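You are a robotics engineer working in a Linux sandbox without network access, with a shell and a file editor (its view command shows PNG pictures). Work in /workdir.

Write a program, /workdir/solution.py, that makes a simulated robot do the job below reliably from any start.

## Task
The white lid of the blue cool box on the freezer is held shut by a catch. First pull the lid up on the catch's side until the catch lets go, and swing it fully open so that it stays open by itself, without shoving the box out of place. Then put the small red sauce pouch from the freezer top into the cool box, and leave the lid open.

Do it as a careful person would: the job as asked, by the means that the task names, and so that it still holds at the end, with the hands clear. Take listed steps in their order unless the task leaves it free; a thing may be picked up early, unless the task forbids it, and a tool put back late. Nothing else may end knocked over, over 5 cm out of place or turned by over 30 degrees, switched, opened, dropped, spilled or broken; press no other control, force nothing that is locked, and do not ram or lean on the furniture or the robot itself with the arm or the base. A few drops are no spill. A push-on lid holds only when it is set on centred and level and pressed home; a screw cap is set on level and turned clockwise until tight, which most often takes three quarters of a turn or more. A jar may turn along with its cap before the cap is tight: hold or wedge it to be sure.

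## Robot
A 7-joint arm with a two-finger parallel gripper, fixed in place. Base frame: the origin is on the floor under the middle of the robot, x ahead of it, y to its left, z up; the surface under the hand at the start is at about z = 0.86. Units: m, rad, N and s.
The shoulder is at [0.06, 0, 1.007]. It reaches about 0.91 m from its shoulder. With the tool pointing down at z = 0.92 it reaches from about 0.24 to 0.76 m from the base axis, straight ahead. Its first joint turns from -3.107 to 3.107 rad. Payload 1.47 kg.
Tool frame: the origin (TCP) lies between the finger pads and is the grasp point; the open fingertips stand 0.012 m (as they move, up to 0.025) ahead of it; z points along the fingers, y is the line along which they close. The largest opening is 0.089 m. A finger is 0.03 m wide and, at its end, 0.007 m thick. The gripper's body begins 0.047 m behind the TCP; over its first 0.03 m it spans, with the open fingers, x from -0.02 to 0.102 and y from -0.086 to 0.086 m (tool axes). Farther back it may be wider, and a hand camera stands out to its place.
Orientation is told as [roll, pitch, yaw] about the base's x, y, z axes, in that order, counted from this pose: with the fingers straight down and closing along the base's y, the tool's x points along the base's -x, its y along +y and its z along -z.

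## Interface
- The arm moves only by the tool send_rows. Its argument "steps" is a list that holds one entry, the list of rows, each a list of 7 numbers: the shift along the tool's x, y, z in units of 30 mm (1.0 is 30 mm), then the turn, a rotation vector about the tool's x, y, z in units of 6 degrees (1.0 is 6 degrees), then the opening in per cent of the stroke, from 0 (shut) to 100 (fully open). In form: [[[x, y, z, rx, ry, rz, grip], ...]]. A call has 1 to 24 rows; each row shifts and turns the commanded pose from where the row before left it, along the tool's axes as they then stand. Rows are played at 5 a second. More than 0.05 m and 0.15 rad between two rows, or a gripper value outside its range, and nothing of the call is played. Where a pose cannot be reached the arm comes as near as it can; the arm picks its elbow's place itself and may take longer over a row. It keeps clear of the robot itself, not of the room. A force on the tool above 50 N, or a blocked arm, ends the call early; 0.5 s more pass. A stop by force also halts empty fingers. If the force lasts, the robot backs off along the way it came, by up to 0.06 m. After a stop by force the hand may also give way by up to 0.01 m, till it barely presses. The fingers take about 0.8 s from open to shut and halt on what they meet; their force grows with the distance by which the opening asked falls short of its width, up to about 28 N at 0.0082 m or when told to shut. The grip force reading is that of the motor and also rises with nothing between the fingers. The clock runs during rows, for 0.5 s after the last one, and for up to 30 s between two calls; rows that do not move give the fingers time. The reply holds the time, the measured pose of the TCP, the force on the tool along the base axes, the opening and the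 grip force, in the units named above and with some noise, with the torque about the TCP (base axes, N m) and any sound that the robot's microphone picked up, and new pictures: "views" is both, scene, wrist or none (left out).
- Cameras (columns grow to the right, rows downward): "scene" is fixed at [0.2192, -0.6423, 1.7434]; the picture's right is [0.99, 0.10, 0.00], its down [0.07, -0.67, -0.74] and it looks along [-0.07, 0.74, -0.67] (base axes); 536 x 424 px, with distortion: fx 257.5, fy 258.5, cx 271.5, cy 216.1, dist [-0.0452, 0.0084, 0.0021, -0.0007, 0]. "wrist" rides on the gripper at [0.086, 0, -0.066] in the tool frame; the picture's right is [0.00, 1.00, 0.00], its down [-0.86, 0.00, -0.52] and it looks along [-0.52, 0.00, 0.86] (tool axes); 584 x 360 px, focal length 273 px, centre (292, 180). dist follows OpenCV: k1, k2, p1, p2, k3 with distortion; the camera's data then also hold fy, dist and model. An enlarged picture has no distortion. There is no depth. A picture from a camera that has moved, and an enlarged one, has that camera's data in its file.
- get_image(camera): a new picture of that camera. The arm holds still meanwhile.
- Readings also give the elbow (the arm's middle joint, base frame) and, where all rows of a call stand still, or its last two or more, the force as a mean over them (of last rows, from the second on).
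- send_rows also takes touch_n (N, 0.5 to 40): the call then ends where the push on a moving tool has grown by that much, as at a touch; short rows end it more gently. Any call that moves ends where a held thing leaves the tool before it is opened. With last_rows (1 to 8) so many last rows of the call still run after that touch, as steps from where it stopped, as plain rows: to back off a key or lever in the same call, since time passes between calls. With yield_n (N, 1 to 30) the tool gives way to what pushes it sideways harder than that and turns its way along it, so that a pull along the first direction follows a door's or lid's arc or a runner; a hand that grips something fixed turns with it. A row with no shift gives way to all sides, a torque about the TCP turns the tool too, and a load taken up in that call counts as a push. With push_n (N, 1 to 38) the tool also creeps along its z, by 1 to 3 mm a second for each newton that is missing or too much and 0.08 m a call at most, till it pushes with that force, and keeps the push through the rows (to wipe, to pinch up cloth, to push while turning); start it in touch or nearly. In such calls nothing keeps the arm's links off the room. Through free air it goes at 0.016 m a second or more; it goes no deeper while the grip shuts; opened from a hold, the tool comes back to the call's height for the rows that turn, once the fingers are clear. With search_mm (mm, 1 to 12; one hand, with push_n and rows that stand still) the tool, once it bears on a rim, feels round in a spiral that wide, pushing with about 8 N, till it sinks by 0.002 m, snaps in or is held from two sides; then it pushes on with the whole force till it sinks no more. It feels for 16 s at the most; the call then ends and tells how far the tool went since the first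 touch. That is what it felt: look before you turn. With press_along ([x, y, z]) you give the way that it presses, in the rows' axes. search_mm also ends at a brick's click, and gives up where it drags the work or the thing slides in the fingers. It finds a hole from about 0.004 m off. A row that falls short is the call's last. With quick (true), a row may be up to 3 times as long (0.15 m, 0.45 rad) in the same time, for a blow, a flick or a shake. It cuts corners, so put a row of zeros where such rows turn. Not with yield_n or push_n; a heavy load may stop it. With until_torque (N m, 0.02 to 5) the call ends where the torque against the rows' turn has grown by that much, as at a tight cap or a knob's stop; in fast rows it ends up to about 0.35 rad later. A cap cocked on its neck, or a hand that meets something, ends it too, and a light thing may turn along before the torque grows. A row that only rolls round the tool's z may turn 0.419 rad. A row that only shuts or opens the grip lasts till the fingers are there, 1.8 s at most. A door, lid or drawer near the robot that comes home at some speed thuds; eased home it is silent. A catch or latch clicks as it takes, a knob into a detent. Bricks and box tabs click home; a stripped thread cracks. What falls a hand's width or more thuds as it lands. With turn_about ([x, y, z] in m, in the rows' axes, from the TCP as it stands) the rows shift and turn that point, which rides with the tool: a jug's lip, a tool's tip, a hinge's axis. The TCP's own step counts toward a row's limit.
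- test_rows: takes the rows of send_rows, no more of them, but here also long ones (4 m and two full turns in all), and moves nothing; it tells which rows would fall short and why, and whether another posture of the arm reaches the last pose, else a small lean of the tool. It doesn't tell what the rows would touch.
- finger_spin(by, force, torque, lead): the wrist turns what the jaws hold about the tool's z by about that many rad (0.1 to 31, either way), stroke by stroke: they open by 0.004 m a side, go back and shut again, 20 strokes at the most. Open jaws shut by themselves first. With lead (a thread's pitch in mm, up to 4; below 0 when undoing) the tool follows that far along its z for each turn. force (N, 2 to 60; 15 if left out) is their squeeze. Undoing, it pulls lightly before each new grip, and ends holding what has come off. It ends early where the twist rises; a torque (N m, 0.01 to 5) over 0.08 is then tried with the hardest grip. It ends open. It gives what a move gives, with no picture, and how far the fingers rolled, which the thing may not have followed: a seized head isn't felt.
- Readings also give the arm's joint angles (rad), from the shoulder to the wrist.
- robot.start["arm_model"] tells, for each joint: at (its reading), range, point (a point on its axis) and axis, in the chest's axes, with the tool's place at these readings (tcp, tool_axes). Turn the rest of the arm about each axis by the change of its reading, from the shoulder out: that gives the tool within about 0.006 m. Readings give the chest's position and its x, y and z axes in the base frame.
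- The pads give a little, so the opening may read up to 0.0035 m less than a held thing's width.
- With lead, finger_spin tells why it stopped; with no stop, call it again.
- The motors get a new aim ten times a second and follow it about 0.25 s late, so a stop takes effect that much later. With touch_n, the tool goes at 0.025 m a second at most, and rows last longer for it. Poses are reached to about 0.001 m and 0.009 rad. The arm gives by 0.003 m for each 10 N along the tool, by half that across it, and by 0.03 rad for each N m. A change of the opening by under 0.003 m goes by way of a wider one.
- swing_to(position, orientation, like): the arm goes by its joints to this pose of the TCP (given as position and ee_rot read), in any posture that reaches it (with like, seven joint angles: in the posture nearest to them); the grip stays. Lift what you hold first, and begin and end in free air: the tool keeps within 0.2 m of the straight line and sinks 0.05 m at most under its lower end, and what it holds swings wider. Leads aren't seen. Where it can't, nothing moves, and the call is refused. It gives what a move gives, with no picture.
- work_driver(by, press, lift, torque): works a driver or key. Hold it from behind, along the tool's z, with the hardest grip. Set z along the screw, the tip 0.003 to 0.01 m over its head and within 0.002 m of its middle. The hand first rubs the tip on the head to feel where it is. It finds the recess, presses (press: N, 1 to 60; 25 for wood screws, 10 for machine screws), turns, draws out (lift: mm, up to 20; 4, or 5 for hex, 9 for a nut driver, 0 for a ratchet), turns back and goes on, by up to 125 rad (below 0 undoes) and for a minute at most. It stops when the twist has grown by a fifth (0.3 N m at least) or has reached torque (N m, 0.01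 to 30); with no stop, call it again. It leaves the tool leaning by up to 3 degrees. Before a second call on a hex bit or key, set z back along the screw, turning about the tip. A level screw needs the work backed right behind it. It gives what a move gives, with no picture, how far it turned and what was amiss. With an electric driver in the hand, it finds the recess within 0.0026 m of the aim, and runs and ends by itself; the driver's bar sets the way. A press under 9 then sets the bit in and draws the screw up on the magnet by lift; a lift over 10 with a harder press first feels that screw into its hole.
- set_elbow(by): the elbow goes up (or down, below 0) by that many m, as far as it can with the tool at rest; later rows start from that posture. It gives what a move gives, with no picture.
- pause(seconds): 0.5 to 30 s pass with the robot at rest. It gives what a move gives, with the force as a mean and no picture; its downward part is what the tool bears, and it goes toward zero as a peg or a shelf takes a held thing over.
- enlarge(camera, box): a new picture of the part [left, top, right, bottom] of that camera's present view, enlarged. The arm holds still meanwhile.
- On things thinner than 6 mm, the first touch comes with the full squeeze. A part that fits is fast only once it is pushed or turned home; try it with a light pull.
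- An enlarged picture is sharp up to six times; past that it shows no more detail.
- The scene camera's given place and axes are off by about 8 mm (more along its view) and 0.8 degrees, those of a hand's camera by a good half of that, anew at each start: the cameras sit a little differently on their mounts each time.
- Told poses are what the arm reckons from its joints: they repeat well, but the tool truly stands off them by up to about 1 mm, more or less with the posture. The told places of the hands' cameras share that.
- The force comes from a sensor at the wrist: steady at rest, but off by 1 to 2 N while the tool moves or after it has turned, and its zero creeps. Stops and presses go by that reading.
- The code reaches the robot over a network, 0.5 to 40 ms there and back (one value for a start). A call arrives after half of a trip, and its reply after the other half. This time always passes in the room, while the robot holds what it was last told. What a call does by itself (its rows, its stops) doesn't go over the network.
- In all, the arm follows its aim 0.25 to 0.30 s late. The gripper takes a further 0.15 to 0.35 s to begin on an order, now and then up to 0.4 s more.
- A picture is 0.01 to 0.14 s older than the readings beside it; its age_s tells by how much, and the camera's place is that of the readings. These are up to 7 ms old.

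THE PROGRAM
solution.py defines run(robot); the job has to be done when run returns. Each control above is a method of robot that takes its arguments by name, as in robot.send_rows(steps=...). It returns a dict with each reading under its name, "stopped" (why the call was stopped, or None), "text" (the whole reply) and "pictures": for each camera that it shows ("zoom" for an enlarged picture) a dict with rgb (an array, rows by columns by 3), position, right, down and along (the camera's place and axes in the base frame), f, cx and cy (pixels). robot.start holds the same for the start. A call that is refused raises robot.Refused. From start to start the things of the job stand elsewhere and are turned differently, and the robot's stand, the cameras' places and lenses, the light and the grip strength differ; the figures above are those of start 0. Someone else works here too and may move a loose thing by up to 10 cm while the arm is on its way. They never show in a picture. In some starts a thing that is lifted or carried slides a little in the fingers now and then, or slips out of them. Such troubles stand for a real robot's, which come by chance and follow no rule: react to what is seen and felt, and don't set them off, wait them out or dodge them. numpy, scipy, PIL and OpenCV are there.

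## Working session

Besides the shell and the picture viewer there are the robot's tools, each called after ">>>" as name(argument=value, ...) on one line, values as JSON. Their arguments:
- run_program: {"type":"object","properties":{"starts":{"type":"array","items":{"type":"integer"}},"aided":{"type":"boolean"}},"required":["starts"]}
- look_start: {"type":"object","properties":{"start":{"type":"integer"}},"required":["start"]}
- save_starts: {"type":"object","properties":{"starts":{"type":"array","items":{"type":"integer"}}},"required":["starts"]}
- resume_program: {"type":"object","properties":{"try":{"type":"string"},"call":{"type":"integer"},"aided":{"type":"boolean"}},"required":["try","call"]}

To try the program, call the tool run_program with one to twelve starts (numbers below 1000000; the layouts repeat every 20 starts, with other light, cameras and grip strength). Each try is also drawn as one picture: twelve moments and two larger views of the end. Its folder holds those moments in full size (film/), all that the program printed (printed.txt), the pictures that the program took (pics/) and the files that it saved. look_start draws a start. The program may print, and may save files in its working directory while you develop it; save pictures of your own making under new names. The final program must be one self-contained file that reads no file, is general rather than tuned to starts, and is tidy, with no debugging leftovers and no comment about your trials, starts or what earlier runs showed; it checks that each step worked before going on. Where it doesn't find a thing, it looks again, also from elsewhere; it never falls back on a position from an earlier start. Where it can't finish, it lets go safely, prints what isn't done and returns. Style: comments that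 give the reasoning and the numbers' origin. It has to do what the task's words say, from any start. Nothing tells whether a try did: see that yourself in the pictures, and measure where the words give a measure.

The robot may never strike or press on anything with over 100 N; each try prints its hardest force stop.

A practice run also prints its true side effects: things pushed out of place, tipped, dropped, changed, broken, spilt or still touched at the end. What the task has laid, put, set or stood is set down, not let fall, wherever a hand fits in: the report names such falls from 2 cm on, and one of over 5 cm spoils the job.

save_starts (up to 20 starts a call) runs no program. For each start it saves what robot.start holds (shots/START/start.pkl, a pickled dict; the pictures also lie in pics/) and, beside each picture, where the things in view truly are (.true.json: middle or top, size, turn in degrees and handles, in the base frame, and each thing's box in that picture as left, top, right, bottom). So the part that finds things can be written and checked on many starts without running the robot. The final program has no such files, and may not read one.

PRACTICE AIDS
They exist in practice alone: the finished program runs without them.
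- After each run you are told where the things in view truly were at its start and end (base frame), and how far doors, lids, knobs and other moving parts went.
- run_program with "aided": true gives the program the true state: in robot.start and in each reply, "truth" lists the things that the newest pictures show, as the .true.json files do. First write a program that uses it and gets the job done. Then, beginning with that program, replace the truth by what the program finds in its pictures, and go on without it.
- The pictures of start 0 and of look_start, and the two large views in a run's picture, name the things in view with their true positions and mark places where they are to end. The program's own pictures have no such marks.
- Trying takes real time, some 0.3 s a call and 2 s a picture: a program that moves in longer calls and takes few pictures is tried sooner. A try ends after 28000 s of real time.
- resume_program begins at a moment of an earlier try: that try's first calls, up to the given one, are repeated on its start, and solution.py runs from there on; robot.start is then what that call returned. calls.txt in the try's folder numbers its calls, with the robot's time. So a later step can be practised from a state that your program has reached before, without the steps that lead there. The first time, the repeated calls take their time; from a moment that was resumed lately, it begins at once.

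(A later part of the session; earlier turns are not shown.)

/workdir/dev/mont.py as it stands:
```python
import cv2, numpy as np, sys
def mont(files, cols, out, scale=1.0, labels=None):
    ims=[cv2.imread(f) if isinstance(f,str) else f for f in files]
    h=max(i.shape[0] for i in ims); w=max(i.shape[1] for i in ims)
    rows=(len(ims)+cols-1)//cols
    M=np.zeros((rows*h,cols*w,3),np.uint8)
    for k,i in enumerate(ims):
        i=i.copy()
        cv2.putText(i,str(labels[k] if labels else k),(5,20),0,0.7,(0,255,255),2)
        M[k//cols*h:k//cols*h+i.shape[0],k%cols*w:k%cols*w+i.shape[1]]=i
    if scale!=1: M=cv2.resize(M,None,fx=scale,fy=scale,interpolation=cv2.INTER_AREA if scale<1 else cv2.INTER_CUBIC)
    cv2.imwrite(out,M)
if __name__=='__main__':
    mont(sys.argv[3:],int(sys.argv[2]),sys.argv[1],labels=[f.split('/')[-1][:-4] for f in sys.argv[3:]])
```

```bash
cd /workdir && cat src/d_job.py
```

```text
# ---------------------------------------------------------------- ways to open the box

def face_robot(box, shoulder):
    """The blue body looks the same from both long sides; the catch is on the robot's side."""
    x, y, yaw = box.numbers
    return Box(x, y, yaw + np.pi) if box.to_own(shoulder)[1] > 0 else box


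def front_views(box):
    """Poses, all higher than the shut lid, that show the whole catch side and the rim."""
    target = box.to_base([0.0, -0.10, 0.17])
    for along in ((0.15, 1, -1.0), (0.0, 1, -1.3), (0.45, 1, -1.0), (-0.3, 1, -1.3)):
        yield viewing_pose(target, box.axes @ along, 0.47)


def poking_axes(box, share=0.0):
    """The hand level and pointing at the catch side, with one shut finger on top of the other.

    As the lid rises (share 0 to 1) the hand turns a little, which keeps the wrist in reach.
    """
    return box.axes @ frame([0.35 * share, 1, 0.15 * share], [1, 0, 0])


def lifting_way(box, angles):
    """Poses in which the upper edge of the fingertips follows the tab round the hinge."""
    for angle in angles:
        # The band is 0.258 m from the hinge. The tips start 2 mm off it, and once they are
        # over the rim they move in under the lid's own edge for a surer seat.
        radius = np.interp(angle, [5, 20], [0.260, 0.252])
        edge = box.to_base(HINGE + turn([-1, 0, 0], np.radians(angle)) @ [0, -radius, 0])
        R = poking_axes(box, np.interp(angle, [20, 80], [0, 1]))
        yield edge - TIP * R[:, 2] - 0.007 * UP, R


# ---------------------------------------------------------------- ways to handle the pouch

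GRIP_Z = 0.083      # the grasp point over the pouch's foot; its seal clears the palm by 10 mm
SLIDE = 0.068       # how far it can slide down in the fingers and still be held
RELEASE = 0.075     # wide enough that the pouch cannot jam slantwise between the fingers
SQUEEZE = 0.035     # the opening asked across its width: a firm hold that does not fold it
EMPTY = 0.0005      # shut on nothing the opening reads 0; on the pouch 5 mm, on its seal 1.2 mm


def leaning(R, outward, degrees):
    """The axes tipped so that fingers that pointed down point that much outward."""
    return turn(np.cross(outward, UP), np.radians(degrees)) @ R


def top_views(target, outward, distance):
    """Poses that look down at a point; first those in which the arm is most at ease."""
    for lean, spin in product((15, 35, 0, 55), (0, 45, -45, 90, -90)):
        R = leaning(turn(UP, np.radians(spin)) @ frame(-UP, outward), outward, lean)
        yield target - R @ (distance * CAMERA_AXES[:, 2] + CAMERA_AT), R


class Grasp:
    """A way to take the pouch. The fingertips meet it with the tool at entry, and shut at p."""

    def __init__(self, pouch, entry, p, R, opening, squeeze, cost):
        self.entry, self.p, self.R, self.cost = entry, p, R, cost
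        self.opening, self.squeeze = opening, squeeze
        # Squeezed, the pouch dents rather than turns: it hangs in the hand as it was taken.
        self.hang = Place((pouch.origin - p) @ R, R.T @ pouch.axes)

    def short_by(self, distance):
        return self.entry - distance * self.R[:, 2], self.R

    def way_in(self):
        return [self.short_by(0.0), (self.p, self.R)]

    def held_points(self):
        """The held pouch in the tool frame, with its foot also where a slide would take it."""
        return self.hang.to_base(np.vstack([Pouch.POINTS, Pouch.POINTS[:8] - SLIDE * UP]))


def top_grasps(pouch):
    """From above, across its thickness; tipped, less open or off centre near the box."""
    for side, along, across, (opening, aside) in product(
            (1, -1), (0, 15, -15, 30, -30), (0, 8, -8, 16, -16, 24, -24, 32, -32),
            ((0.05, 0.0), (0.05, 0.006), (0.04, 0.003))):
        R = (pouch.axes @ turn([1, 0, 0], np.radians(across))
             @ turn([0, 1, 0], np.radians(along)) @ frame(-UP, [side, 0, 0]))
        entry = pouch.to_base([0, 0, POUCH_RINGS[-1][0]]) - TIP * R[:, 2]
        p = pouch.to_base([0, -np.sign(across) * aside, GRIP_Z])
        cost = abs(along) / 12 + abs(across) / 8 + aside / 0.004 + (0.05 - opening) / 0.005
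        yield Grasp(pouch, entry, p, R, opening, 0.0, cost)


def side_grasps(pouch):
    """Across its width near the foot (63 mm), for a pouch that lies or stands against the box.

    Slanted from the seal's side by up to 73 degrees, the hand clears the freezer whether the
    pouch lies or stands. At 99 it is upright over a lying pouch, and can only shift and turn it.
    """
    for face, side, slant, roll in product((1, -1), (1, -1), (55, 64, 45, 73, 99, 120), (0, 20, -20)):
        R = (pouch.axes @ turn(UP, np.radians(roll)) @ turn([face, 0, 0], np.radians(slant))
             @ frame(-UP, [0, side, 0]))
        if R[2, 2] > -0.3:
            continue
        seams = pouch.to_base([0, 0, 0.04])
        # The lowest corner of the fingertips, open or squeezing, stays 4 mm over the ground.
        tips = np.vstack([hand_points(gap)[len(HAND_BODY):] for gap in (STROKE, SQUEEZE)])
        p = seams + R[:, 2] * max(pouch.ground + 0.004 - seams[2] - (tips @ R[2]).min(), 0) / R[2, 2]
        stands = pouch.to_own(hand_points(STROKE) @ R.T + p)[:, 2].min() > 0.006 and slant < 90
        cost = 12 + abs(slant - 58) / 15 + abs(roll) / 5 + (0 if stands else 6)
        yield Grasp(pouch, p - 0.035 * R[:, 2], p, R, STROKE, SQUEEZE, cost)


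# ---------------------------------------------------------------- the job

class Job:
    def __init__(self, robot):
        self.arm = Arm(robot)
        self.box, self.box_felt, self.lid_open = None, False, False
        self.pouch, self.seen = None, []     # the pouch, and the sightings that it rests on
        self.grasp = None                    # how it is held

    def room(self, level=0.13):
        """The room, by default with everything kept higher than a standing pouch."""
        return Room(TOP_Z + level, self.box, self.lid_open)

    def outward(self, point):
        return unit((point - self.arm.model.shoulder) * [1, 1, 0])

    # ------------------------------------------------------------ the box

    def survey(self):
        """Find the box from a lookout 0.12 m higher than its lid, turning until it is certain."""
        arm, lookout = self.arm, np.array([0.27, 0.0, TOP_Z + LID_Z + 0.12])
        near = [Picture(arm.robot.start["pictures"]["wrist"])]
        arm.shift(max(lookout[2] - 0.01 - arm.p[2], 0) * UP)
        for azimuths in ([0], [20, 40], [20, 0, -20, -40]):
            turns = [turn(UP, azimuth) for azimuth in np.radians(azimuths)]
            arm.glide([(T @ lookout, T @ TOOL_DOWN) for T in turns], speed=0.2)
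            near.append(arm.look())
            scene = arm.look("scene")
            self.see_pouch(scene)
            box, certain = locate_box(scene, near)
            if certain:
                break
        if box is None:
            raise Stuck("no blue box is in sight")
        self.box = face_robot(box, arm.model.shoulder)

    def study_box(self):
        """From in front of the catch, check the box's place and see whether the lid is up."""
        arm = self.arm
        arm.fingers(STROKE)
        for _ in range(3):
            if not arm.travel_to_first(front_views(self.box), self.room()):
                raise Stuck("the arm cannot get in front of the box")
            picture = arm.look()
            lid_open = rim_shows(picture, self.box)
            box, share = fit_box([picture], self.box, lid_open)
            if share < 0.55 or not box_is_there(picture, box):
                box, share = locate_box(arm.look("scene"), [picture], lid_open)[0], 0.0
                if box is None:
                    break
            box = face_robot(box, arm.model.shoulder)
            moved = box.distance_from(self.box)
            # A picture is good to about 12 mm; within that, a place found by touch is better.
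            if moved > 0.015 or not self.box_felt:
                self.box, self.box_felt = box, False
            if share > 0 and moved < 0.02:
                self.lid_open = lid_open
                return picture
        raise Stuck("the box's place could not be measured")

    def touch_box(self):
        """Bring the shut fingertips against the band under the tab. Returns whether they are."""
        arm, box = self.arm, self.box
        R = poking_axes(box)

        def short_of_band(distance):
            # Halfway up the band, the upper finger is 10 mm under the tab.
            return box.to_base([0.0, -BOX_BAND[1] - distance - TIP, 0.275]), R

        arm.fingers(0.0)
        if not arm.travel_to_first(map(short_of_band, (0.12, 0.08)), self.room()):
            raise Stuck("the arm cannot reach the lid's catch")
        if not box_is_there(arm.look(), box):
            return False
        # The empty box slides at 4 N, so the last 20 mm are crept.
        early = arm.glide([short_of_band(0.02)], touch_n=3.0)
        touched = early or arm.glide([short_of_band(-0.02)], speed=0.0075, touch_n=1.5)
        error = box.to_own(arm.p + TIP * R[:, 2])[1] + BOX_BAND[1]
        if not touched or abs(error) > 0.016:
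            arm.glide([short_of_band(0.12)])
            return False
        self.box, self.box_felt = Box(*box.to_base([0, error, 0])[:2], box.numbers[2]), True
        return True

    def lift_lid(self):
        """Push the tab up until the catch lets go, then on past the lid's balance point."""
        arm, box = self.arm, self.box
        arm.shift(-0.002 * arm.R[:, 2])
        free = arm.force()
        # The catch lets go below 4 N. Far more than that is no catch, and is not forced.
        stopped = arm.glide(list(lifting_way(box, (0, 2, 4))), touch_n=20.0)
        # Off its seat, the lid bears on the fingers with 2.3 N.
        if not stopped and (free - arm.force())[2] > 1.0:
            # The lid balances at 75 degrees; at 90 the tips are still well short of its stop.
            arm.glide(list(lifting_way(box, range(5, 95, 5))), speed=0.05)
            self.lid_open = True
        arm.shift(-0.10 * box.axes[:, 1])

    def open_lid(self):
        """Returns the picture that shows the box open."""
        picture = self.study_box()
        for _ in range(4):
            if self.lid_open:
                break
            if self.touch_box():
                self.lift_lid()
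            picture = self.study_box()
        if not self.lid_open:
            raise Stuck("the lid did not stay open")
        return picture

    # ------------------------------------------------------------ finding the pouch

    def see_pouch(self, picture, afresh=True):
        """Take in a picture. Returns whether the pouch is in it and agrees with earlier ones."""
        earlier = [] if afresh else self.seen
        found = sightings(picture)
        for seen in [earlier + [s] for s in found] + [[s] for s in found if earlier]:
            pouch = fit_pouch(seen)
            if pouch is not None:
                self.pouch, self.seen = pouch, seen
                return len(seen) > len(earlier)
        return False

    def places_to_look(self):
        if self.pouch is not None:
            yield self.pouch.middle
        if self.see_pouch(self.arm.look("scene")):
            yield self.pouch.middle
        for x, y in ((0, -0.27), (0, -0.52), (0.2, -0.35)):
            yield self.box.to_base([x, y, 0.06])

    def find_pouch(self):
        """Measure the pouch from above, where it was last seen or else all over the freezer."""
        arm = self.arm
        arm.fingers(STROKE)
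        for target in self.places_to_look():
            for _ in range(2):
                views = top_views(target, self.outward(target), 0.38)
                if not (arm.travel_to_first(views, self.room(0.16))
                        and self.see_pouch(arm.look())):
                    break
                if np.linalg.norm(self.pouch.middle - target) < 0.1:
                    return
                target = self.pouch.middle
        raise Stuck("the pouch was not found")

    # ------------------------------------------------------------ taking the pouch

    def grasps(self, like, within=np.pi):
        """The grasps with room that are turned no more than given from these axes, best first."""
        model, room = self.arm.model, self.room(0.0)

        def angle(grasp):
            return np.linalg.norm(rotvec(like.T @ grasp.R))

        def best_first(grasps):
            return sorted((grasp for grasp in grasps if angle(grasp) <= within),
                          key=lambda grasp: grasp.cost + 0.5 * angle(grasp))

        from_top = [] if self.pouch.lying else best_first(top_grasps(self.pouch))
        from_side = best_first(side_grasps(self.pouch))
        for margin, grasp in [*product((0.008, 0.003), from_top), *product((0.003,), from_side)]:
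            hand = hand_points(grasp.opening)
            if room.distance(hand @ grasp.R.T + grasp.p).min() < margin:
                continue
            posture = model.posture(*grasp.short_by(0.07))
            # The last joint keeps 0.6 rad in hand for the turns that follow.
            if (posture is not None and abs(posture[6]) < 2.4
                    and model.play(posture, grasp.way_in(), room, hand) > margin):
                yield grasp

    def holds(self):
        """Whether the fingers squeeze and are kept apart."""
        return self.grasp is not None and self.arm.gap > 1.1 * self.grasp.squeeze + EMPTY

    def take_pouch(self):
        """Close in on the pouch, looking again on the way. Returns whether it is held."""
        arm = self.arm
        for grasp in islice(self.grasps(arm.R), 10):
            if arm.travel(arm.model.posture(*grasp.short_by(0.07)), self.room()):
                break
        else:
            raise Stuck("the pouch is where the hand cannot take it")
        arm.fingers(grasp.opening)
        for last in (False, True):
            still_there = self.see_pouch(arm.look(), afresh=False)
            better = next(self.grasps(grasp.R, 0.6), None) if still_there else None
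            if better is None:
                break
            grasp, arm.opening = better, better.opening
            way = grasp.way_in() if last else [grasp.short_by(0.012)]
            # The hand turns into line first: turning would upset the reading of a touch.
            arm.glide([(arm.p, grasp.R)]) or arm.glide(way, touch_n=2.5)
            if not arm.is_at(*way[-1], 0.008):
                break
            if last:
                self.grasp = grasp
                arm.fingers(grasp.squeeze)
                if self.holds():
                    return True
                self.grasp = None
                arm.fingers(grasp.opening)
        arm.glide([grasp.short_by(0.012), grasp.short_by(0.07)])
        return False

    # ------------------------------------------------------------ carrying it

    def carry(self, way):
        """Move the held pouch through the poses. Returns whether it got there in the hand."""
        arm = self.arm
        stopped = arm.glide(way, speed=0.15)
        if not self.holds():        # it has slipped out, and is looked for under the hand first
            self.grasp, self.pouch = None, Pouch(*arm.p[:2], 0.0, lying=True)
        return self.holds() and not stopped

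    def lift_pouch(self):
        """Raise the pouch a little, and away from the box. Returns whether it is held well."""
        arm, grasp, firm = self.arm, self.grasp, self.arm.gap
        x, y, _ = self.box.to_own(grasp.entry)
        lifted = self.box.to_base([x, min(y, -0.26), 0.18]), grasp.R
        if not self.carry([grasp.short_by(0.0), lifted]):
            arm.glide([lifted])
        # The pouch is a wedge: if the opening has halved, it has slid down to its seal.
        return arm.gap > 0.5 * firm

    def set_down(self, lowest):
        """Lower the held pouch until it stands, let go, and draw the fingers off it."""
        arm = self.arm
        end, hanging = (np.append(arm.p[:2], lowest), arm.R), arm.force()
        # The ground takes over the pouch's 1.7 N before anything is pressed. In motion the
        # sensor errs by as much, so a touch counts only if the weight is still gone at rest.
        for _ in range(5):
            if not arm.glide([end], speed=0.025, touch_n=2.0):
                break
            if (arm.force() - hanging)[2] > 1.0:
                break
        standing, first = (arm.p, arm.R), max(RELEASE, self.grasp.opening)
        self.grasp = None
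        for opening in (first, STROKE):
            arm.fingers(opening)
            free = arm.force()
            arm.shift(-0.04 * arm.R[:, 2], speed=0.06)
            if (free - arm.force())[2] < 1.0:
                break
            arm.glide([standing], speed=0.04)       # its weight has come along with the hand

    def places_to_rest(self):
        """For the held pouch: places well in front of the box, with the tool's pose at each.

        Standing comes first. Else it is laid with its seal away from the robot, since from
        there the hand stands it up without having to roll over.
        """
        hang, places = self.grasp.hang, []
        for y, degrees in product((-0.33, -0.42), range(-180, 180, 20)):
            spot = self.box.to_base([-0.03, y, 0])
            yaw = np.arctan2(*self.outward(spot)[1::-1]) + np.radians(90 + degrees)
            for lying in (False, True):
                pouch = Pouch(*spot[:2], yaw, lying)
                R = pouch.axes @ hang.axes.T
                cost = 4 + abs(degrees) if lying else np.linalg.norm(rotvec(self.arm.R.T @ R))
                places.append((cost, pouch, pouch.origin - R @ hang.origin, R))
        return [place[1:] for place in sorted(places, key=lambda place: place[0])]

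    def rest_pouch(self):
        """Put the held pouch back on the freezer, where it is easier to take afresh."""
        arm, model, room = self.arm, self.arm.model, self.room(0.0)
        hand = hand_points(STROKE)
        laden = np.vstack([hand, self.grasp.held_points()])
        for pouch, p, R in self.places_to_rest():
            low = p + (SLIDE + 0.02) * UP
            way = [(np.append(p[:2], max(arm.p[2], low[2])), R), (low, R)]
            away = [(p, R), (p - 0.10 * R[:, 2], R)]
            if (room.distance(hand @ R.T + p).min() > 0.003
                    and model.play(arm.joints, way, room, laden) > 0.008
                    and model.play(arm.joints, way + away, room, hand) > 0.003):
                if self.carry(way):
                    self.pouch = pouch
                    self.set_down(p[2] - 0.012)
                    arm.glide(away[1:])
                break
        self.let_go()

    def let_go(self):
        """Set down what is still held, right under the hand."""
        if self.holds():
            self.pouch = Pouch(*self.arm.p[:2], 0.0, lying=True)
            self.set_down(TOP_Z + 0.02)
            self.arm.shift(-0.06 * self.arm.R[:, 2])

    # ------------------------------------------------------------ putting it in

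    def plan_carry(self):
        """Ways up and over the rim, and down into the box, with room all along; or None."""
        arm, model, box, grasp = self.arm, self.arm.model, self.box, self.grasp
        hand = np.vstack([hand_points(RELEASE), grasp.held_points()])
        room, high = self.room(-1.0), RIM_Z + GRIP_Z + SLIDE + 0.02
        # A tilted hand brings the forearm down on the rim, so half of its tilt is taken out:
        # the soft pouch has given way by a third, and it rights itself from 20 degrees.
        eased = frame(grasp.R[:, 2] - UP, grasp.R[:, 0])
        heading = np.arctan2(*(eased[:, 0] @ box.axes)[1::-1])
        plans = []
        for yaw in np.radians(np.arange(0, 360, 15)):
            twist = (yaw - heading + np.pi) % (2 * np.pi) - np.pi
            upright = turn(UP, twist) @ eased
            footprint = (hand @ upright.T @ box.axes)[:, :2]
            x, y = -(footprint.min(0) + footprint.max(0)) / 2
            spare = (CAVITY - np.ptp(footprint, axis=0) / 2).min()
            # A centimetre more of room, up to three, is worth a turn of 0.8 rad.
            plans.append((abs(twist) - 80 * min(spare, 0.03), x, y, upright))
        for _, x, y, upright in sorted(plans, key=lambda plan: plan[0]):
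            # High over the box, the arm reaches only with the fingers pointing outward.
            for lean in (0, 12, 24, 36):
                R = leaning(upright, self.outward(box.origin), lean)
                over = [(box.to_base([-0.03, -0.28, high]), R), (box.to_base([x, y, high]), R)]
                down = [(box.to_base([x, y, RIM_Z]), upright),
                        (box.to_base([x, y, FLOOR_Z + GRIP_Z + SLIDE + 0.01]), upright)]
                floor = box.to_base([x, y, FLOOR_Z + GRIP_Z]), upright
                if (model.posture(*over[-1]) is not None
                        and model.play(arm.joints, [*over, *down, floor], room, hand) > 0.014):
                    return over, down
        return None

    def put_pouch(self):
        """Carry the pouch over the box, see that the box is still there, and set it down inside."""
        arm = self.arm
        for _ in range(3):
            ways = self.plan_carry()
            if ways is None or not self.carry(ways[0]):
                return
            picture = arm.look()
            box = fit_rim(picture, self.box)
            if box is not None and box.distance_from(self.box) > 0.02:
                self.box, self.box_felt = box, False
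                continue
            if box is not None or rim_shows(picture, self.box):
                over, down = ways
                if self.carry(down):
                    self.set_down(TOP_Z + FLOOR_Z + GRIP_Z - 0.012)
                arm.glide([down[0], over[-1]] if self.box.contains(arm.p) else over[-1:])
            return

    def pouch_in_box(self):
        """Look down into the box for the pouch's red."""
        floor = self.box.to_base([0, 0, FLOOR_Z])
        self.arm.travel_to_first(top_views(floor, self.outward(floor), 0.46), self.room())
        return any(self.box.contains(s.point) for s in sightings(self.arm.look(), floor[2]))

    def stow_pouch(self, regrip):
        """One attempt; with regrip, a slid pouch is put back. Returns whether it is in the box."""
        self.find_pouch()
        if self.box.contains(self.pouch.middle):
            return True
        if not self.take_pouch():
            return False
        firm = self.lift_pouch()
        # Only held from above does the pouch reach down to the floor of the box.
        if self.holds() and not self.grasp.squeeze and (firm or not regrip):
            self.put_pouch()
        if self.holds():
            self.rest_pouch()
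            return False
        return self.pouch_in_box()

    def do(self):
        self.survey()
        picture = self.open_lid()
        for attempt in range(10):
            self.see_pouch(picture)
            stowed = self.stow_pouch(regrip=attempt < 4)
            # This checks box and lid once more, and leaves the hand well clear of them.
            picture = self.open_lid()
            if stowed:
                return
        raise Stuck("the pouch is not in the box")


def run(robot):
    job = Job(robot)
    try:
        job.do()
    except (Stuck, robot.Refused) as why:
        job.let_go()
        print("not done:", why)
```

```bash
cd /workdir && cat src/c_arm.py
```

```text
# ---------------------------------------------------------------- the arm and the room

# The rigid part of the hand, measured in enlarged pictures: body, its thicker back, the block
# opposite the camera, the camera, its stalk, and the knob on the flange.
HAND_BODY = np.vstack([
    block_points((-0.027, -0.052, -0.09), (0.027, 0.052, -0.047)),
    block_points((-0.038, -0.050, -0.15), (0.038, 0.050, -0.11)),
    block_points((-0.056, -0.020, -0.12), (-0.036, 0.020, -0.08)),
    block_points((0.075, -0.014, -0.10), (0.105, 0.014, -0.063)),
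    [(0.06, 0, -0.115), (0, -0.056, -0.167), (0, 0.056, -0.167)]])


def hand_points(gap):
    """Points that outline the hand at this opening. The fingers draw back as they open."""
    share = gap / STROKE
    tip = TIP - 0.013 * share ** 2.5
    finger = block_points((-0.016, gap / 2, tip - 0.044), (0.016, gap / 2 + 0.012, tip))
    knuckle = np.array([0.0, 0.053 + 0.4 * gap, -0.04 - 0.026 * share ** 2])
    link = np.linspace((0, gap / 2 + 0.014, tip - 0.044), knuckle, 3)
    side = np.vstack([finger, link, [knuckle - (0, 0, 0.015)]])
    return np.vstack([HAND_BODY, side, side * [1, -1, 1]])


class Room:
    """What a move has to keep clear of: a level, the box with lid and handle, and the pouch."""

    def __init__(self, level, box=None, lid_open=False, pouch=None):
        self.level, self.box, self.lid_open, self.pouch = level, box, lid_open, pouch

    def distance(self, points):
        distance = points[:, 2] - self.level
        if self.pouch is not None:
            distance = np.minimum(distance, block_distance(
                self.pouch.to_own(points), (-0.042, -0.018, 0), (0.042, 0.018, 0.12)))
        if self.box is not None:
            own = self.box.to_own(points)
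            a, b, _ = BOX_BAND
            taper = np.interp(own[:, 2], [0, BAND_Z], [b - BOX_FOOT[1], 0])
            # The carrying handle hangs folded back, round the hinge side.
            body = np.minimum(block_distance(own, (-a, -b, -1), (a, b, RIM_Z)) + taper,
                              block_distance(own, (-0.205, -0.02, 0.2), (0.205, 0.19, 0.26)))
            if self.lid_open:
                body = np.maximum(body, -block_distance(own, (-CAVITY[0], -CAVITY[1], -1),
                                                        (*CAVITY, 2)))
                own = (own - HINGE) @ turn([-1, 0, 0], LID_OPEN) + HINGE
            lid = block_distance(own, (-a, -b - 0.01, RIM_Z), (a, b, LID_Z))
            distance = np.minimum(distance, np.minimum(body, lid))
        return distance


class ArmModel:
    """The arm's kinematics, from the model that the robot hands out at the start."""

    def __init__(self, start):
        model = start["arm_model"]
        chest = Place(start["chest position"], np.array(start["chest axes"]).T)
        self.zero, self.limits = np.array(model["at"]), np.array(model["range"])
        self.points = chest.to_base(model["point"])
        self.axes = np.array([unit(chest.axes @ axis) for axis in model["axis"]])
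        self.tcp = chest.to_base(model["tcp"])
        self.tool = chest.axes @ np.array(model["tool_axes"]).T
        self.shoulder = self.points[0]

    def pose(self, joints):
        """The tool's place and axes, and each joint's point and axis."""
        turns = Rotation.from_rotvec(self.axes * (joints - self.zero)[:, None]).as_matrix()
        R, shift, points, axes = np.eye(3), np.zeros(3), [], []
        for point, axis, joint_turn in zip(self.points, self.axes, turns):
            points.append(R @ point + shift)
            axes.append(R @ axis)
            R = R @ joint_turn
            shift = points[-1] - R @ point
        return R @ self.tcp + shift, R @ self.tool, np.array(points), np.array(axes)

    def solve(self, joints, p, R, free=np.ones(7)):
        """The joints that reach a pose by the least motion, as the robot's rows do; or None."""
        for _ in range(25):
            tcp, tool, points, axes = self.pose(joints)
            error = np.concatenate([p - tcp, rotvec(R @ tool.T)])
            if np.abs(error).max() < 5e-4:
                return joints
            J = np.vstack([np.cross(axes, tcp - points).T, axes.T]) * free
            step = J.T @ np.linalg.solve(J @ J.T + 1e-4 * np.eye(6), error)
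            joints = joints + step / max(1.0, np.abs(step).max() / 0.6)
        return None

    def usable(self, joints):
        """Well inside the joints' ranges, the elbow neither stretched (0.4 rad) nor folded."""
        return (joints is not None and 0.6 < joints[3] < 2.5
                and (joints > self.limits[:, 0] + 0.15).all()
                and (joints < self.limits[:, 1] - 0.15).all())

    def posture(self, p, R):
        """The posture for a pose with the elbow straight up (joint 3 at zero), or None.

        It keeps the arm's links highest above the freezer and the things on it.
        """
        wrist = p - 0.247 * R[:, 2] - self.shoulder
        if np.linalg.norm(wrist) > 0.73:        # upper arm, forearm and wrist offset in a line
            return None
        for roll in (0.0, 1.3, -1.3):
            seed = np.array([np.arctan2(wrist[1], wrist[0]), -0.2, 0.0, 1.1, roll, 1.1, 0.0])
            x = self.pose(seed)[1].T @ R[:, 0]
            seed[6] = np.arctan2(x[1], x[0])
            joints = self.solve(seed, p, R, free=np.array([1, 1, 0, 1, 1, 1, 1]))
            if joints is not None:
                joints = (joints + np.pi) % (2 * np.pi) - np.pi
                if self.usable(joints) and abs(joints[4]) < 2.3:
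                    return joints
        return None

    def clearance(self, joints, room, hand):
        """The least room left by the hand's points and by balls that fill wrist and forearm."""
        tcp, tool, points, axes = self.pose(joints)
        elbow, wrist = points[3], points[5]
        balls = [(tcp - back * tool[:, 2], 0.042) for back in (0.18, 0.22, 0.26)]
        balls += [((tcp - 0.235 * tool[:, 2] + wrist) / 2, 0.045), (elbow, 0.09)]
        balls += [(wrist + side * axes[5], 0.045) for side in (-0.04, 0.0, 0.04)]
        balls += [(wrist - back * axes[4], 0.06) for back in np.arange(0.07, 0.34, 0.05)]
        middles, radii = zip(*balls)
        return min((room.distance(np.array(middles)) - radii).min(),
                   room.distance(hand @ tool.T + tcp).min())

    def play(self, joints, way, room, hand):
        """The least room along straight moves through the poses (-1 where the arm cannot)."""
        least = np.inf
        for p, R in steps_through(*self.pose(joints)[:2], way, 0.025, 0.12):
            after = self.solve(joints, p, R)
            # A leap of the joints for so short a step means a posture close to singular.
            if not self.usable(after) or np.abs(after - joints).max() > 0.45:
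                return -1.0
            joints = after
            least = min(least, self.clearance(joints, room, hand))
        return least


def steps_through(p, R, way, longest, widest):
    """Poses along straight moves through a list of poses, no farther apart than given."""
    for next_p, next_R in way:
        twist = rotvec(R.T @ next_R)
        count = int(np.ceil(max(np.linalg.norm(next_p - p) / longest,
                                np.linalg.norm(twist) / widest, 1e-6)))
        for share in np.arange(1, count + 1) / count:
            yield p + share * (next_p - p), R @ Rotation.from_rotvec(share * twist).as_matrix()
        p, R = next_p, next_R


def viewing_pose(target, along, distance):
    """The tool's pose in which the hand's camera, upright, looks along a line at the target."""
    along = unit(along)
    right = unit(np.cross(along, UP))
    R = np.column_stack([right, np.cross(along, right), along]) @ CAMERA_AXES.T
    return target - distance * along - R @ CAMERA_AT, R


class Arm:
    """The robot's controls, in poses of the base frame."""

    def __init__(self, robot):
        self.robot, self.model = robot, ArmModel(robot.start)
        self.opening = min(robot.start["finger_gap"], STROKE)
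        self.note(robot.start)

    def note(self, reply, aim=None):
        """Take in a reply. Rows go on from the pose last asked for, if the arm got there."""
        self.reply, self.joints = reply, np.array(reply["joint angles"])
        self.p = np.array(reply["position"])
        self.R = Rotation.from_euler("xyz", reply["ee_rot"]).as_matrix() @ TOOL_DOWN
        if aim is not None and not reply["stopped"] and self.is_at(*aim, 0.005):
            self.p, self.R = aim
        return reply

    def is_at(self, p, R, tolerance):
        return (np.linalg.norm(p - self.p) < tolerance
                and np.linalg.norm(rotvec(self.R.T @ R)) < 8 * tolerance)

    @property
    def gap(self):
        return self.reply["finger_gap"]

    @property
    def hand(self):
        return hand_points(self.opening)

    def rows(self, rows, aim, **options):
        percent = min(100.0, 100 * self.opening / STROKE)
        steps = [[[*map(float, row), percent] for row in rows]]
        return self.note(self.robot.send_rows(steps=steps, **options), aim)

    def glide(self, way, speed=0.12, **options):
        """Move straight through the poses. Returns why the robot stopped short, or None."""
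        poses = list(steps_through(self.p, self.R, way, speed / 5, min(0.12, speed)))
        for first in range(0, len(poses), 24):
            p, R, rows = self.p, self.R, []
            for next_p, next_R in poses[first:first + 24]:
                rows.append([*(R.T @ (next_p - p) / 0.03), *np.degrees(rotvec(R.T @ next_R)) / 6])
                p, R = next_p, next_R
            stopped = self.rows(rows, (p, R), **options)["stopped"]
            if stopped:
                return stopped
            if not self.is_at(p, R, 0.015):
                return "the arm fell short"
        return None

    def shift(self, by, **options):
        return self.glide([(self.p + by, self.R)], **options)

    def fingers(self, opening):
        """Open or shut, and wait for it: the gripper may take 0.75 s to begin."""
        self.opening = opening
        self.rows(np.zeros((4, 6)), (self.p, self.R))

    def force(self):
        """The force on the tool at rest, where the sensor is steady."""
        reply = self.note(self.robot.pause(seconds=0.6), (self.p, self.R))
        return np.array(reply.get("mean force", reply["ft_force"]))

    def look(self, camera="wrist"):
        """A picture at rest; the short wait makes up for its being older than the readings."""
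        if camera == "wrist":
            self.note(self.robot.pause(seconds=0.5), (self.p, self.R))
        return Picture(self.robot.get_image(camera=camera)["pictures"][camera])

    def route(self, goal, room):
        """Postures through which the joints can turn evenly to the goal with room, or None."""
        model, hand = self.model, self.hand
        wanted = min(0.035, *(model.clearance(q, room, hand) - 0.004
                              for q in (self.joints, goal)))

        def detours(joints):
            p, R = model.pose(joints)[:2]
            inward = unit((model.shoulder - p) * [1, 1, 0])
            for by in (-0.08 * R[:, 2], 0.1 * UP + 0.05 * inward, 0.2 * UP + 0.12 * inward):
                via = model.solve(joints, p + by, R)
                if model.usable(via):
                    yield [via]

        def clear(a, b):
            count = int(np.abs(b - a).max() / 0.06) + 2
            return all(model.clearance(q, room, hand) >= wanted for q in np.linspace(a, b, count))

        options = product([[], *detours(self.joints)], [[], *detours(goal)])
        for first, last in sorted(options, key=lambda vias: len(vias[0] + vias[1])):
            stops = [self.joints, *first, *last, goal]
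            if all(clear(a, b) for a, b in zip(stops, stops[1:])):
                return stops
        return None

    def travel(self, goal, room):
        """Go to a posture through free air. Returns whether the arm is there."""
        stops = self.route(goal, room)
        if stops is None:
            return False
        # Short swings leave the robot no freedom to stray from the route that was checked.
        for a, b in zip(stops, stops[1:]):
            for joints in np.linspace(a, b, int(np.abs(b - a).max() / 0.7) + 2)[1:]:
                p, R = self.model.pose(joints)[:2]
                angles = Rotation.from_matrix(R @ TOOL_DOWN).as_euler("xyz")
                try:
                    stopped = self.note(self.robot.swing_to(
                        position=p.tolist(), orientation=angles.tolist(), like=joints.tolist()),
                        (p, R))["stopped"]
                except self.robot.Refused:      # the straight way may still be open
                    stopped = (self.model.play(self.joints, [(p, R)], room, self.hand) < 0.02
                               or self.glide([(p, R)]))
                if stopped or np.abs(self.joints - joints).max() > 0.4:
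                    return False
        return True

    def travel_to_first(self, poses, room, margin=0.025):
        """Go to the first of the poses that is in reach and has room. Returns whether one was."""
        for p, R in poses:
            goal = self.model.posture(p, R)
            if (goal is not None and self.model.clearance(goal, room, self.hand) > margin
                    and self.travel(goal, room)):
                return True
        return False
```

```bash
cd /workdir && cat src/b_sight.py; cat dev/topple.py dev/wrap.py dev/lg.sh dev/last.sh
```

```text
# ---------------------------------------------------------------- pictures

class Picture:
    """A picture with its camera, and its blue and red parts."""

    def __init__(self, data):
        self.position = np.asarray(data["position"], float)
        self.axes = np.column_stack([data["right"], data["down"], data["along"]])
        self.f = float(data["f"])
        self.centre = np.array([data["cx"], data["cy"]], float)
        rgb = np.ascontiguousarray(data["rgb"])
        if data.get("dist") is not None:
            lens = np.array([[self.f, 0, data["cx"]], [0, data.get("fy", self.f), data["cy"]],
                             [0, 0, 1]])
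            plain = lens.copy()
            plain[1, 1] = self.f
            rgb = cv2.undistort(rgb, lens, np.asarray(data["dist"], float), None, plain)
        self.size = np.array(rgb.shape[1::-1])

        # Freezer, walls and lid are grey or white, so their median colour is the cast.
        image = cv2.GaussianBlur(rgb.astype(np.float32), (0, 0), 0.8)
        sample = image[::4, ::4].reshape(-1, 3)
        low, high = sample.min(1), sample.max(1)
        grey = sample[(low > 70) & (high < 250) & (high < 1.35 * low)]
        if len(grey) > 200:
            image /= np.median(grey / grey.mean(1, keepdims=True), axis=0)
        r, g, b = np.moveaxis(image, 2, 0)

        # A patch needs a strongly coloured core and reaches as far as the weaker limit, which
        # lies just over what box and pouch reflect onto the freezer (0.08 and 0.04).
        blueness = (b - r) / (b + r + 20)
        self.bluish, self.deep_blue = blueness > 0.11, ndimage.binary_opening(blueness > 0.22)
        self.blue = ndimage.binary_propagation(self.deep_blue, mask=self.bluish)
        # Any leaning to yellow or violet counts against red: that leaves out card and wood.
        redness = (r - g - np.maximum(g - b, 0) - 0.5 * np.maximum(b - g, 0)) / (r + g + 20)
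        self.red = ndimage.binary_propagation(redness > 0.16, mask=redness > 0.065)

        # An outline that borders on the black fingers or on the frame is not the thing's own.
        black = ndimage.binary_opening((image.max(2) < 62) & ~self.blue & ~self.red, iterations=3)
        self.hidden = ndimage.binary_dilation(black, iterations=5, border_value=1)

    def project(self, points):
        """Pixel places and depths of points in the base frame."""
        q = (points - self.position) @ self.axes
        return self.centre + self.f * q[..., :2] / np.maximum(q[..., 2:], 1e-3), q[..., 2]

    def on_level(self, pixels, z):
        """Where the rays through these pixels meet a level; rays that rise end far away."""
        rays = (pixels - self.centre) / self.f @ self.axes[:, :2].T + self.axes[:, 2]
        return self.position + rays * (z - self.position[2]) / np.minimum(rays[..., 2:], -1e-3)

    def read(self, mask, points):
        """The mask's value where each point appears, and whether the point is in view."""
        pixels, depth = self.project(points)
        seen = (depth > 0.02) & (pixels >= 0).all(-1) & (pixels < self.size).all(-1)
        index = np.clip(pixels, 0, self.size - 1).astype(int)
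        return mask[index[..., 1], index[..., 0]] & seen, seen


def pixels_of(mask):
    return np.column_stack([columns, rows]) + 0.5


# ---------------------------------------------------------------- finding the box

BLUE_BODY = np.vstack(np.linspace(ring(BOX_FOOT, 0.0), ring(BOX_BAND, BAND_Z), 6))
WHITE_TOP = np.vstack([ring(BOX_BAND, BAND_Z), ring(BOX_BAND, RIM_Z)])


def wall_patches():
    """The four blue walls cut into patches: their middles, and normals as long as their areas."""
    middles, normals = [], []
    for height, side in product((np.arange(5) + 0.5) / 5, (1, -1)):
        a, b, _ = np.array(BOX_FOOT) + height * np.subtract(BOX_BAND, BOX_FOOT)
        for u in (np.arange(7) - 3) / 3.6:
            middles.append([u * a, side * b, height * BAND_Z])
            normals.append([0, side * 2 * a / 7 * BAND_Z / 5, 0])
        for u in (np.arange(5) - 2) / 2.6:
            middles.append([side * a, u * b, height * BAND_Z])
            normals.append([side * 2 * b / 5 * BAND_Z / 5, 0, 0])
    return np.array(middles), np.array(normals)


WALL_MIDDLES, WALL_NORMALS = wall_patches()


def blue_agreement(picture, places, yaw):
    """For boxes at these places: the wall area in pixels that is blue, and that which is not."""
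    axes = turn(UP, yaw)
    origins = np.column_stack([places, np.full(len(places), TOP_Z)])
    points = origins[:, None] + WALL_MIDDLES @ axes.T
    blue, seen = picture.read(picture.blue, points)
    covered, _ = picture.read(picture.hidden, points)
    to_camera = picture.position - points
    depth = np.maximum(-to_camera @ picture.axes[:, 2], 0.05)
    facing = np.maximum((to_camera * (WALL_NORMALS @ axes.T)).sum(-1), 0)
    area = seen * facing * picture.f ** 2 / depth ** 3
    return (area * blue).sum(1), (area * ~(blue | covered)).sum(1)


def blue_score(pictures, places, yaw):
    """How well the walls of boxes at these places cover the blue of all pictures."""
    score = np.zeros(len(places))
    for picture in pictures:
        hit, miss = blue_agreement(picture, places, yaw)
        # A miss counts half, as the arm may be in the way. Scaled by each picture's own blue,
        # a far view has nearly as much say as a near one.
        score += (hit - 0.5 * miss) / (picture.blue.sum() + 3000)
    return score


def search_box(pictures, middle, spread, yaws):
    """For each turn the best place on a 3 cm grid, refined to 1 cm; the best boxes first."""
    found = []
    for yaw in yaws:
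        best = middle
        for offsets in (np.arange(-spread, spread + 0.01, 0.03), np.arange(-4, 5) * 0.01):
            places = np.array(list(product(offsets, offsets))) + best
            score = blue_score(pictures, places, yaw)
            best = places[score.argmax()]
        found.append((score.max(), Box(*best, yaw)))
    return [box for _, box in sorted(found, key=lambda entry: -entry[0])]


def outline_distance(picture, points, pixels):
    """Signed distance in pixels from the outline of a convex body given by dense points."""
    corners, depth = picture.project(points)
    corners = corners[depth > 0.02]
    if len(corners) < 3:
        return np.full(len(pixels), 1e3)
    hull = corners[cv2.convexHull(corners.astype(np.float32), returnPoints=False)[:, 0]]
    edges = np.roll(hull, -1, axis=0) - hull
    normals = edges[:, ::-1] * [1, -1] / (np.linalg.norm(edges, axis=1, keepdims=True) + 1e-9)
    return (pixels @ normals.T - (normals * hull).sum(1)).max(1)


def fit_box(pictures, box, lid_open=False):
    """Slide the box until its blue body, less what its white top hides, matches the blue edges.

    Returns the box and the smallest share of any picture's edge that lies within 4 pixels.
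    """
    edges = []
    for picture in pictures:
        edge = picture.blue & ~ndimage.binary_erosion(picture.blue) & ~picture.hidden
        pixels = pixels_of(edge)
        if lid_open:        # the blue strip on the rim is no edge of the body
            mouth = box.to_base(ring(BOX_BAND, RIM_Z))
            pixels = pixels[outline_distance(picture, mouth, pixels) > 4]
        edges.append(pixels[::len(pixels) // 250 + 1])

    def misses(numbers):
        guess = Box(*numbers)
        return [np.maximum(outline_distance(picture, guess.to_base(BLUE_BODY), pixels),
                           -outline_distance(picture, guess.to_base(WHITE_TOP), pixels))
                for picture, pixels in zip(pictures, edges)]

    def residuals(numbers):
        # The weak pull toward the first guess holds whatever the edges in view leave free.
        return np.concatenate(misses(numbers) + [(numbers - box.numbers) / [0.02, 0.02, 0.1]])

    numbers = box.numbers
    for scale in (6.0, 2.0):
        numbers = least_squares(residuals, numbers, loss="cauchy", f_scale=scale,
                                x_scale=[0.01, 0.01, 0.05], max_nfev=25).x
    shares = [np.mean(np.abs(miss) < 4) if len(miss) > 30 else 0.0 for miss in misses(numbers)]
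    return Box(*numbers), min(shares)


def locate_box(scene, near, lid_open=False):
    """The box that best explains the hand's pictures, or None; and whether that is certain.

    The search alone can mistake a long side for a short one, so distinct turns are fitted,
    and the best has to explain clearly more of the edges than any other.
    """
    near = [picture for picture in near if picture.blue.sum() > 4000]
    if not near:
        return None, False
    guesses = []
    for box in search_box([scene, *near], (0.35, 0.0), 0.75, np.radians(np.arange(0, 180, 10))):
        if all(abs(np.sin(box.numbers[2] - other.numbers[2])) > 0.6 for other in guesses):
            guesses.append(box)
    fits = [fit_box(near, box, lid_open) for box in guesses]
    best, share = max(fits, key=lambda fit: fit[1])
    rivals = [other for box, other in fits if abs(np.sin(box.numbers[2] - best.numbers[2])) > 0.3]
    return best, share > max([0.35, *rivals]) + 0.15


def box_is_there(picture, box):
    """A good part of the walls is in view (a fiftieth of the picture), and it is mostly blue."""
    hit, miss = blue_agreement(picture, box.numbers[None, :2], box.numbers[2])
    return hit[0] > 4000 and hit[0] > 3 * miss[0]


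def rim_shows(picture, box):
    """Whether the blue strip on the rim is seen, so that the lid is up.

    Half of it is enough: the far side is seen at too flat an angle to show its colour.
    """
    near_blue = ndimage.binary_dilation(picture.bluish, iterations=6)
    blue, seen = picture.read(near_blue, box.to_base(ring(BLUE_RIM, RIM_Z)))
    return blue.sum() > max(0.45 * seen.sum(), 20)


def fit_rim(picture, box):
    """Seen from above, slide the open box until the strip on its rim lies under the blue.

    Returns the box, or None if no place explains most of the blue.
    """
    points = picture.on_level(pixels_of(picture.deep_blue)[::10], TOP_Z + RIM_Z)
    if len(points) < 100:
        return None
    a, b, r = BLUE_RIM

    def misses(numbers):
        own = Box(*numbers).to_own(points)[:, :2]
        miss = block_distance(own, (r - a, r - b), (a - r, b - r)) - r
        # The camera's error along its view makes the whole rim look larger or smaller.
        return miss - np.clip(np.median(miss), -0.01, 0.01)

    def residuals(numbers):
        return np.append(misses(numbers), 0.1 * (numbers - box.numbers))

    numbers = box.numbers
    for scale in (0.2, 0.03, 0.01):
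        numbers = least_squares(residuals, numbers, loss="cauchy", f_scale=scale).x
    # The strip is 12 mm wide.
    return Box(*numbers) if np.mean(np.abs(misses(numbers)) < 0.007) > 0.8 else None


# ---------------------------------------------------------------- finding the pouch

COMPASS = np.array([(np.cos(a), np.sin(a)) for a in np.arange(24) * np.pi / 12])


class Sighting:
    """A red patch in a picture, kept as how far it reaches in each of 24 directions.

    That describes its convex hull, which the pouch's white label and yellow print don't change.
    """

    def __init__(self, picture, pixels, ground):
        self.picture, self.area = picture, len(pixels)
        extents = pixels @ COMPASS.T
        self.extent = extents.max(0)
        outermost = pixels[extents.argmax(0)].astype(int)
        self.own = ~picture.hidden[outermost[:, 1], outermost[:, 0]]
        # A first place for it: on its ray, between a standing and a lying pouch's middle.
        self.point = picture.on_level((pixels.min(0) + pixels.max(0)) / 2, ground + 0.045)
        self.range = np.linalg.norm(self.point - picture.position)
        self.span = (self.extent[:12] + self.extent[12:]).max() * self.range / picture.f

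    def misses(self, pouch):
        """By how many millimetres the pouch's outline misses the patch in each direction."""
        pixels, depth = self.picture.project(pouch.to_base(Pouch.POINTS))
        miss = ((pixels @ COMPASS.T).max(0) - self.extent) * depth.mean() / self.picture.f * 1000
        # Where the patch is cut off, the pouch may reach farther, but not less far.
        return np.where(self.own, miss, np.minimum(miss, 0))

    def agrees(self, pouch):
        """Glare can hide much of the red, but no red may lie well outside the outline."""
        misses = self.misses(pouch)
        return misses.min() > -11 and misses.mean() < 15


def sightings(picture, ground=TOP_Z):
    """The red patches that could be the pouch by their size and place, the largest first."""
    # Glare and print cut the red into pieces; those within about 25 mm belong together.
    reach = round(0.012 * picture.f / max(picture.position[2] - ground, 0.15))
    labels, count = ndimage.label(ndimage.binary_dilation(picture.red, iterations=max(reach, 4)))
    found = [Sighting(picture, pixels_of((labels == k) & picture.red), ground)
             for k in range(1, count + 1)]
    # The pouch spans 0.08 to 0.15 m, less when partly hidden; 0.9 m is the arm's reach.
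    found = [s for s in found if s.area >= 12 and 0.03 < s.span < 0.26
             and np.hypot(*s.point[:2]) < 0.9]
    return sorted(found, key=lambda s: -s.area * s.range ** 2)


def fit_pouch(seen, ground=TOP_Z):
    """The pouch, standing or lying, that best matches the sightings; None if none does."""
    fits = []
    for lying, yaws in ((False, np.arange(4) * np.pi / 4), (True, np.arange(6) * np.pi / 3)):
        def residuals(numbers):
            pouch = Pouch(*numbers, lying, ground)
            return np.concatenate([s.misses(pouch) for s in seen])

        for yaw in yaws:
            fit = least_squares(residuals, [*seen[-1].point[:2], yaw], loss="soft_l1",
                                f_scale=2.0, x_scale=[0.01, 0.01, 0.2], max_nfev=25)
            fits.append((fit.cost, Pouch(*fit.x, lying, ground)))
    pouch = min(fits, key=lambda fit: fit[0])[1]
    return pouch if all(s.agrees(pouch) for s in seen) else None

_lift=Job.lift_pouch; _n=[0]
def _l(self):
    r=_lift(self); _n[0]+=1
    if _n[0]>1 or not self.holds(): return r
    arm=self.arm; rng=np.random.default_rng(int(arm.robot.start['pictures']['wrist']['rgb'].sum()))
    for _ in range(200):
        p=self.box.to_base([rng.uniform(-.06,.06),rng.uniform(-.36,-.24),.2])
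        R=turn(UP,rng.uniform(-3,3))@arm.R@turn([1,0,0],rng.choice([-1,1])*1.15)
        if arm.model.play(arm.joints,[(p,R)],self.room(0.0),hand_points(STROKE))>.02: break
    arm.glide([(p,R)]); arm.fingers(STROKE); self.grasp=None; self.pouch=Pouch(*arm.p[:2],0.,True)
    _say('>> TOPPLED')
    return False
Job.lift_pouch=_l


# ======== development wrapper (not part of the program)
import pickle as _pk, time as _time, traceback as _tb
np.set_printoptions(precision=3,suppress=True,linewidth=200)
_f=open('log.txt','w')
def _say(*a): print(*a,file=_f); _f.flush()
_PO='small chilli sauce pouch'
class _Spy:
    def __init__(s,robot): s._r=robot; s.start=robot.start; s.Refused=robot.Refused; s.n=0; s.truth={}; s._see(robot.start)
    def _see(s,r):
        for t in r.get('truth') or []: s.truth[t['name']]=t
    def __getattr__(s,name):
        f=getattr(s._r,name)
        def g(**kw):
            s.n+=1
            try: r=f(**kw)
            except s.Refused as e:
                _say(' #%d %s REFUSED %s'%(s.n,name,e)); raise
            s._see(r)
            T={t['name']:t for t in r.get('truth') or []}; x=''
            if _PO in T: t=T[_PO]; x+=' pouch %s y%s t%s'%(t['centre'],t.get('yaw','-'),t.get('tilt','-'))
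            if _PO in T and 'yaw' not in T[_PO] and 'ee_rot' in r and r['finger_gap']<0.07 and np.linalg.norm(np.array(T[_PO]['centre'])-r['position'])<.11 and kw.get('steps',[[[99]*7]])[0][-1][6]<42:
                x+=' INHAND %s'%(((np.array(T[_PO]['centre'])-r['position'])@(Rotation.from_euler('xyz',r['ee_rot']).as_matrix()@TOOL_DOWN))*1000).round()
            if 'cool box lid' in T and T['cool box lid']['now']<104 and T['cool box lid']['now']>0.1: x+=' lid %s'%T['cool box lid']['now']
            if name=='get_image': _say(' #%d pic %s%s'%(s.n,kw.get('camera'),x))
            elif name=='pause': _say(' #%d pause F%s%s%s'%(s.n,r.get('mean force'),x,' HEARD '+str(r['heard']) if r.get('heard') else ''))
            elif 'position' in r:
                _say(' #%d %s t%.1f p%s F%s gap %.4f q%s%s%s%s'%(s.n,name[:5],r['time'],np.array(r['position']),r['ft_force'],r['finger_gap'],np.round(r['joint angles'],1).tolist(),x,' HEARD '+str(r['heard']) if r.get('heard') else '',' STOP '+r['stopped'][:60] if r['stopped'] else ''))
            return r
        return g
_spy=None
def _log(obj,name,fmt=lambda o,*a:''):
    if (name not in obj) if isinstance(obj,dict) else not hasattr(obj,name): return
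    f=obj[name] if isinstance(obj,dict) else getattr(obj,name)
    def g(*a,**k):
        t0=_time.process_time(); out=f(*a,**k); _say('>> %s (%.1fs)'%(name,_time.process_time()-t0),fmt(out,*a)); return out
    if isinstance(obj,dict): obj[name]=g
    else: setattr(obj,name,g)
def _err(n,name):
    s='%s %.1f'%(n[:2],np.degrees(n[2])); t=_spy.truth.get(name)
    if t and 'yaw' not in t: s+=' err %s'%((n[:2]-t['centre'][:2])*1000).round()
    if t and 'yaw' in t: s+=' ERR %s'%np.array([*(n[:2]-t['centre'][:2])*1000,(np.degrees(n[2])-t['yaw']+90)%180-90]).round(1)
    return s
_log(globals(),'fit_box',lambda o,*a:_err(o[0].numbers,'cool box')+' share %.2f n=%d'%(o[1],len(a[0])))
_log(globals(),'fit_pouch',lambda o,*a:(_err(o.numbers,_PO)+(' LYING' if o.lying else '')+' miss %s'%np.round([[s.misses(o).min(),s.misses(o).mean()] for s in a[0]]).astype(int).tolist()) if o else 'NONE n=%d'%len(a[0]))
_log(globals(),'fit_rim',lambda o,*a:o and _err(o.numbers,'cool box')+' moved %.3f'%o.distance_from(a[1]))
for _n in ('box_is_there','rim_shows'): _log(globals(),_n,lambda o,*a:o)
for _n in [k for k,v in vars(Job).items() if callable(v) and k not in('__init__','room','outward','places_to_look','see_pouch','holds','grasps','do','let_go')]:
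    _log(Job,_n,lambda o,*a:(o if isinstance(o,(bool,np.bool_,str,float)) else '' if o is not None else None))
_log(Job,'touch_box',lambda o,*a:_err(a[0].box.numbers,'cool box'))
_run=run
def run(robot):
    global _spy
    _spy=_Spy(robot); _run(_spy)
#!/bin/bash
# lg.sh run from-pattern : compact log
grep -A400 "$2" /workdir/runs/$1/log.txt | grep -vE ' pic | pause F[^H]*$' | sed -E 's/ q\[[^]]*\]//; s/ t[0-9]+\.[0-9] p/ p/; s/send_ //; s/ y- t-//; s/  +/ /g' | cut -c1-${3:-190}
#!/bin/bash
# last.sh cols scale files...
c=$1; s=$2; shift 2; cd /workdir; python3 dev/mont.py dev/m.png $c "$@"; python3 -c "
import cv2;i=cv2.imread('dev/m.png');cv2.imwrite('dev/m.png',cv2.resize(i,None,fx=$s,fy=$s,interpolation=cv2.INTER_AREA))"
```

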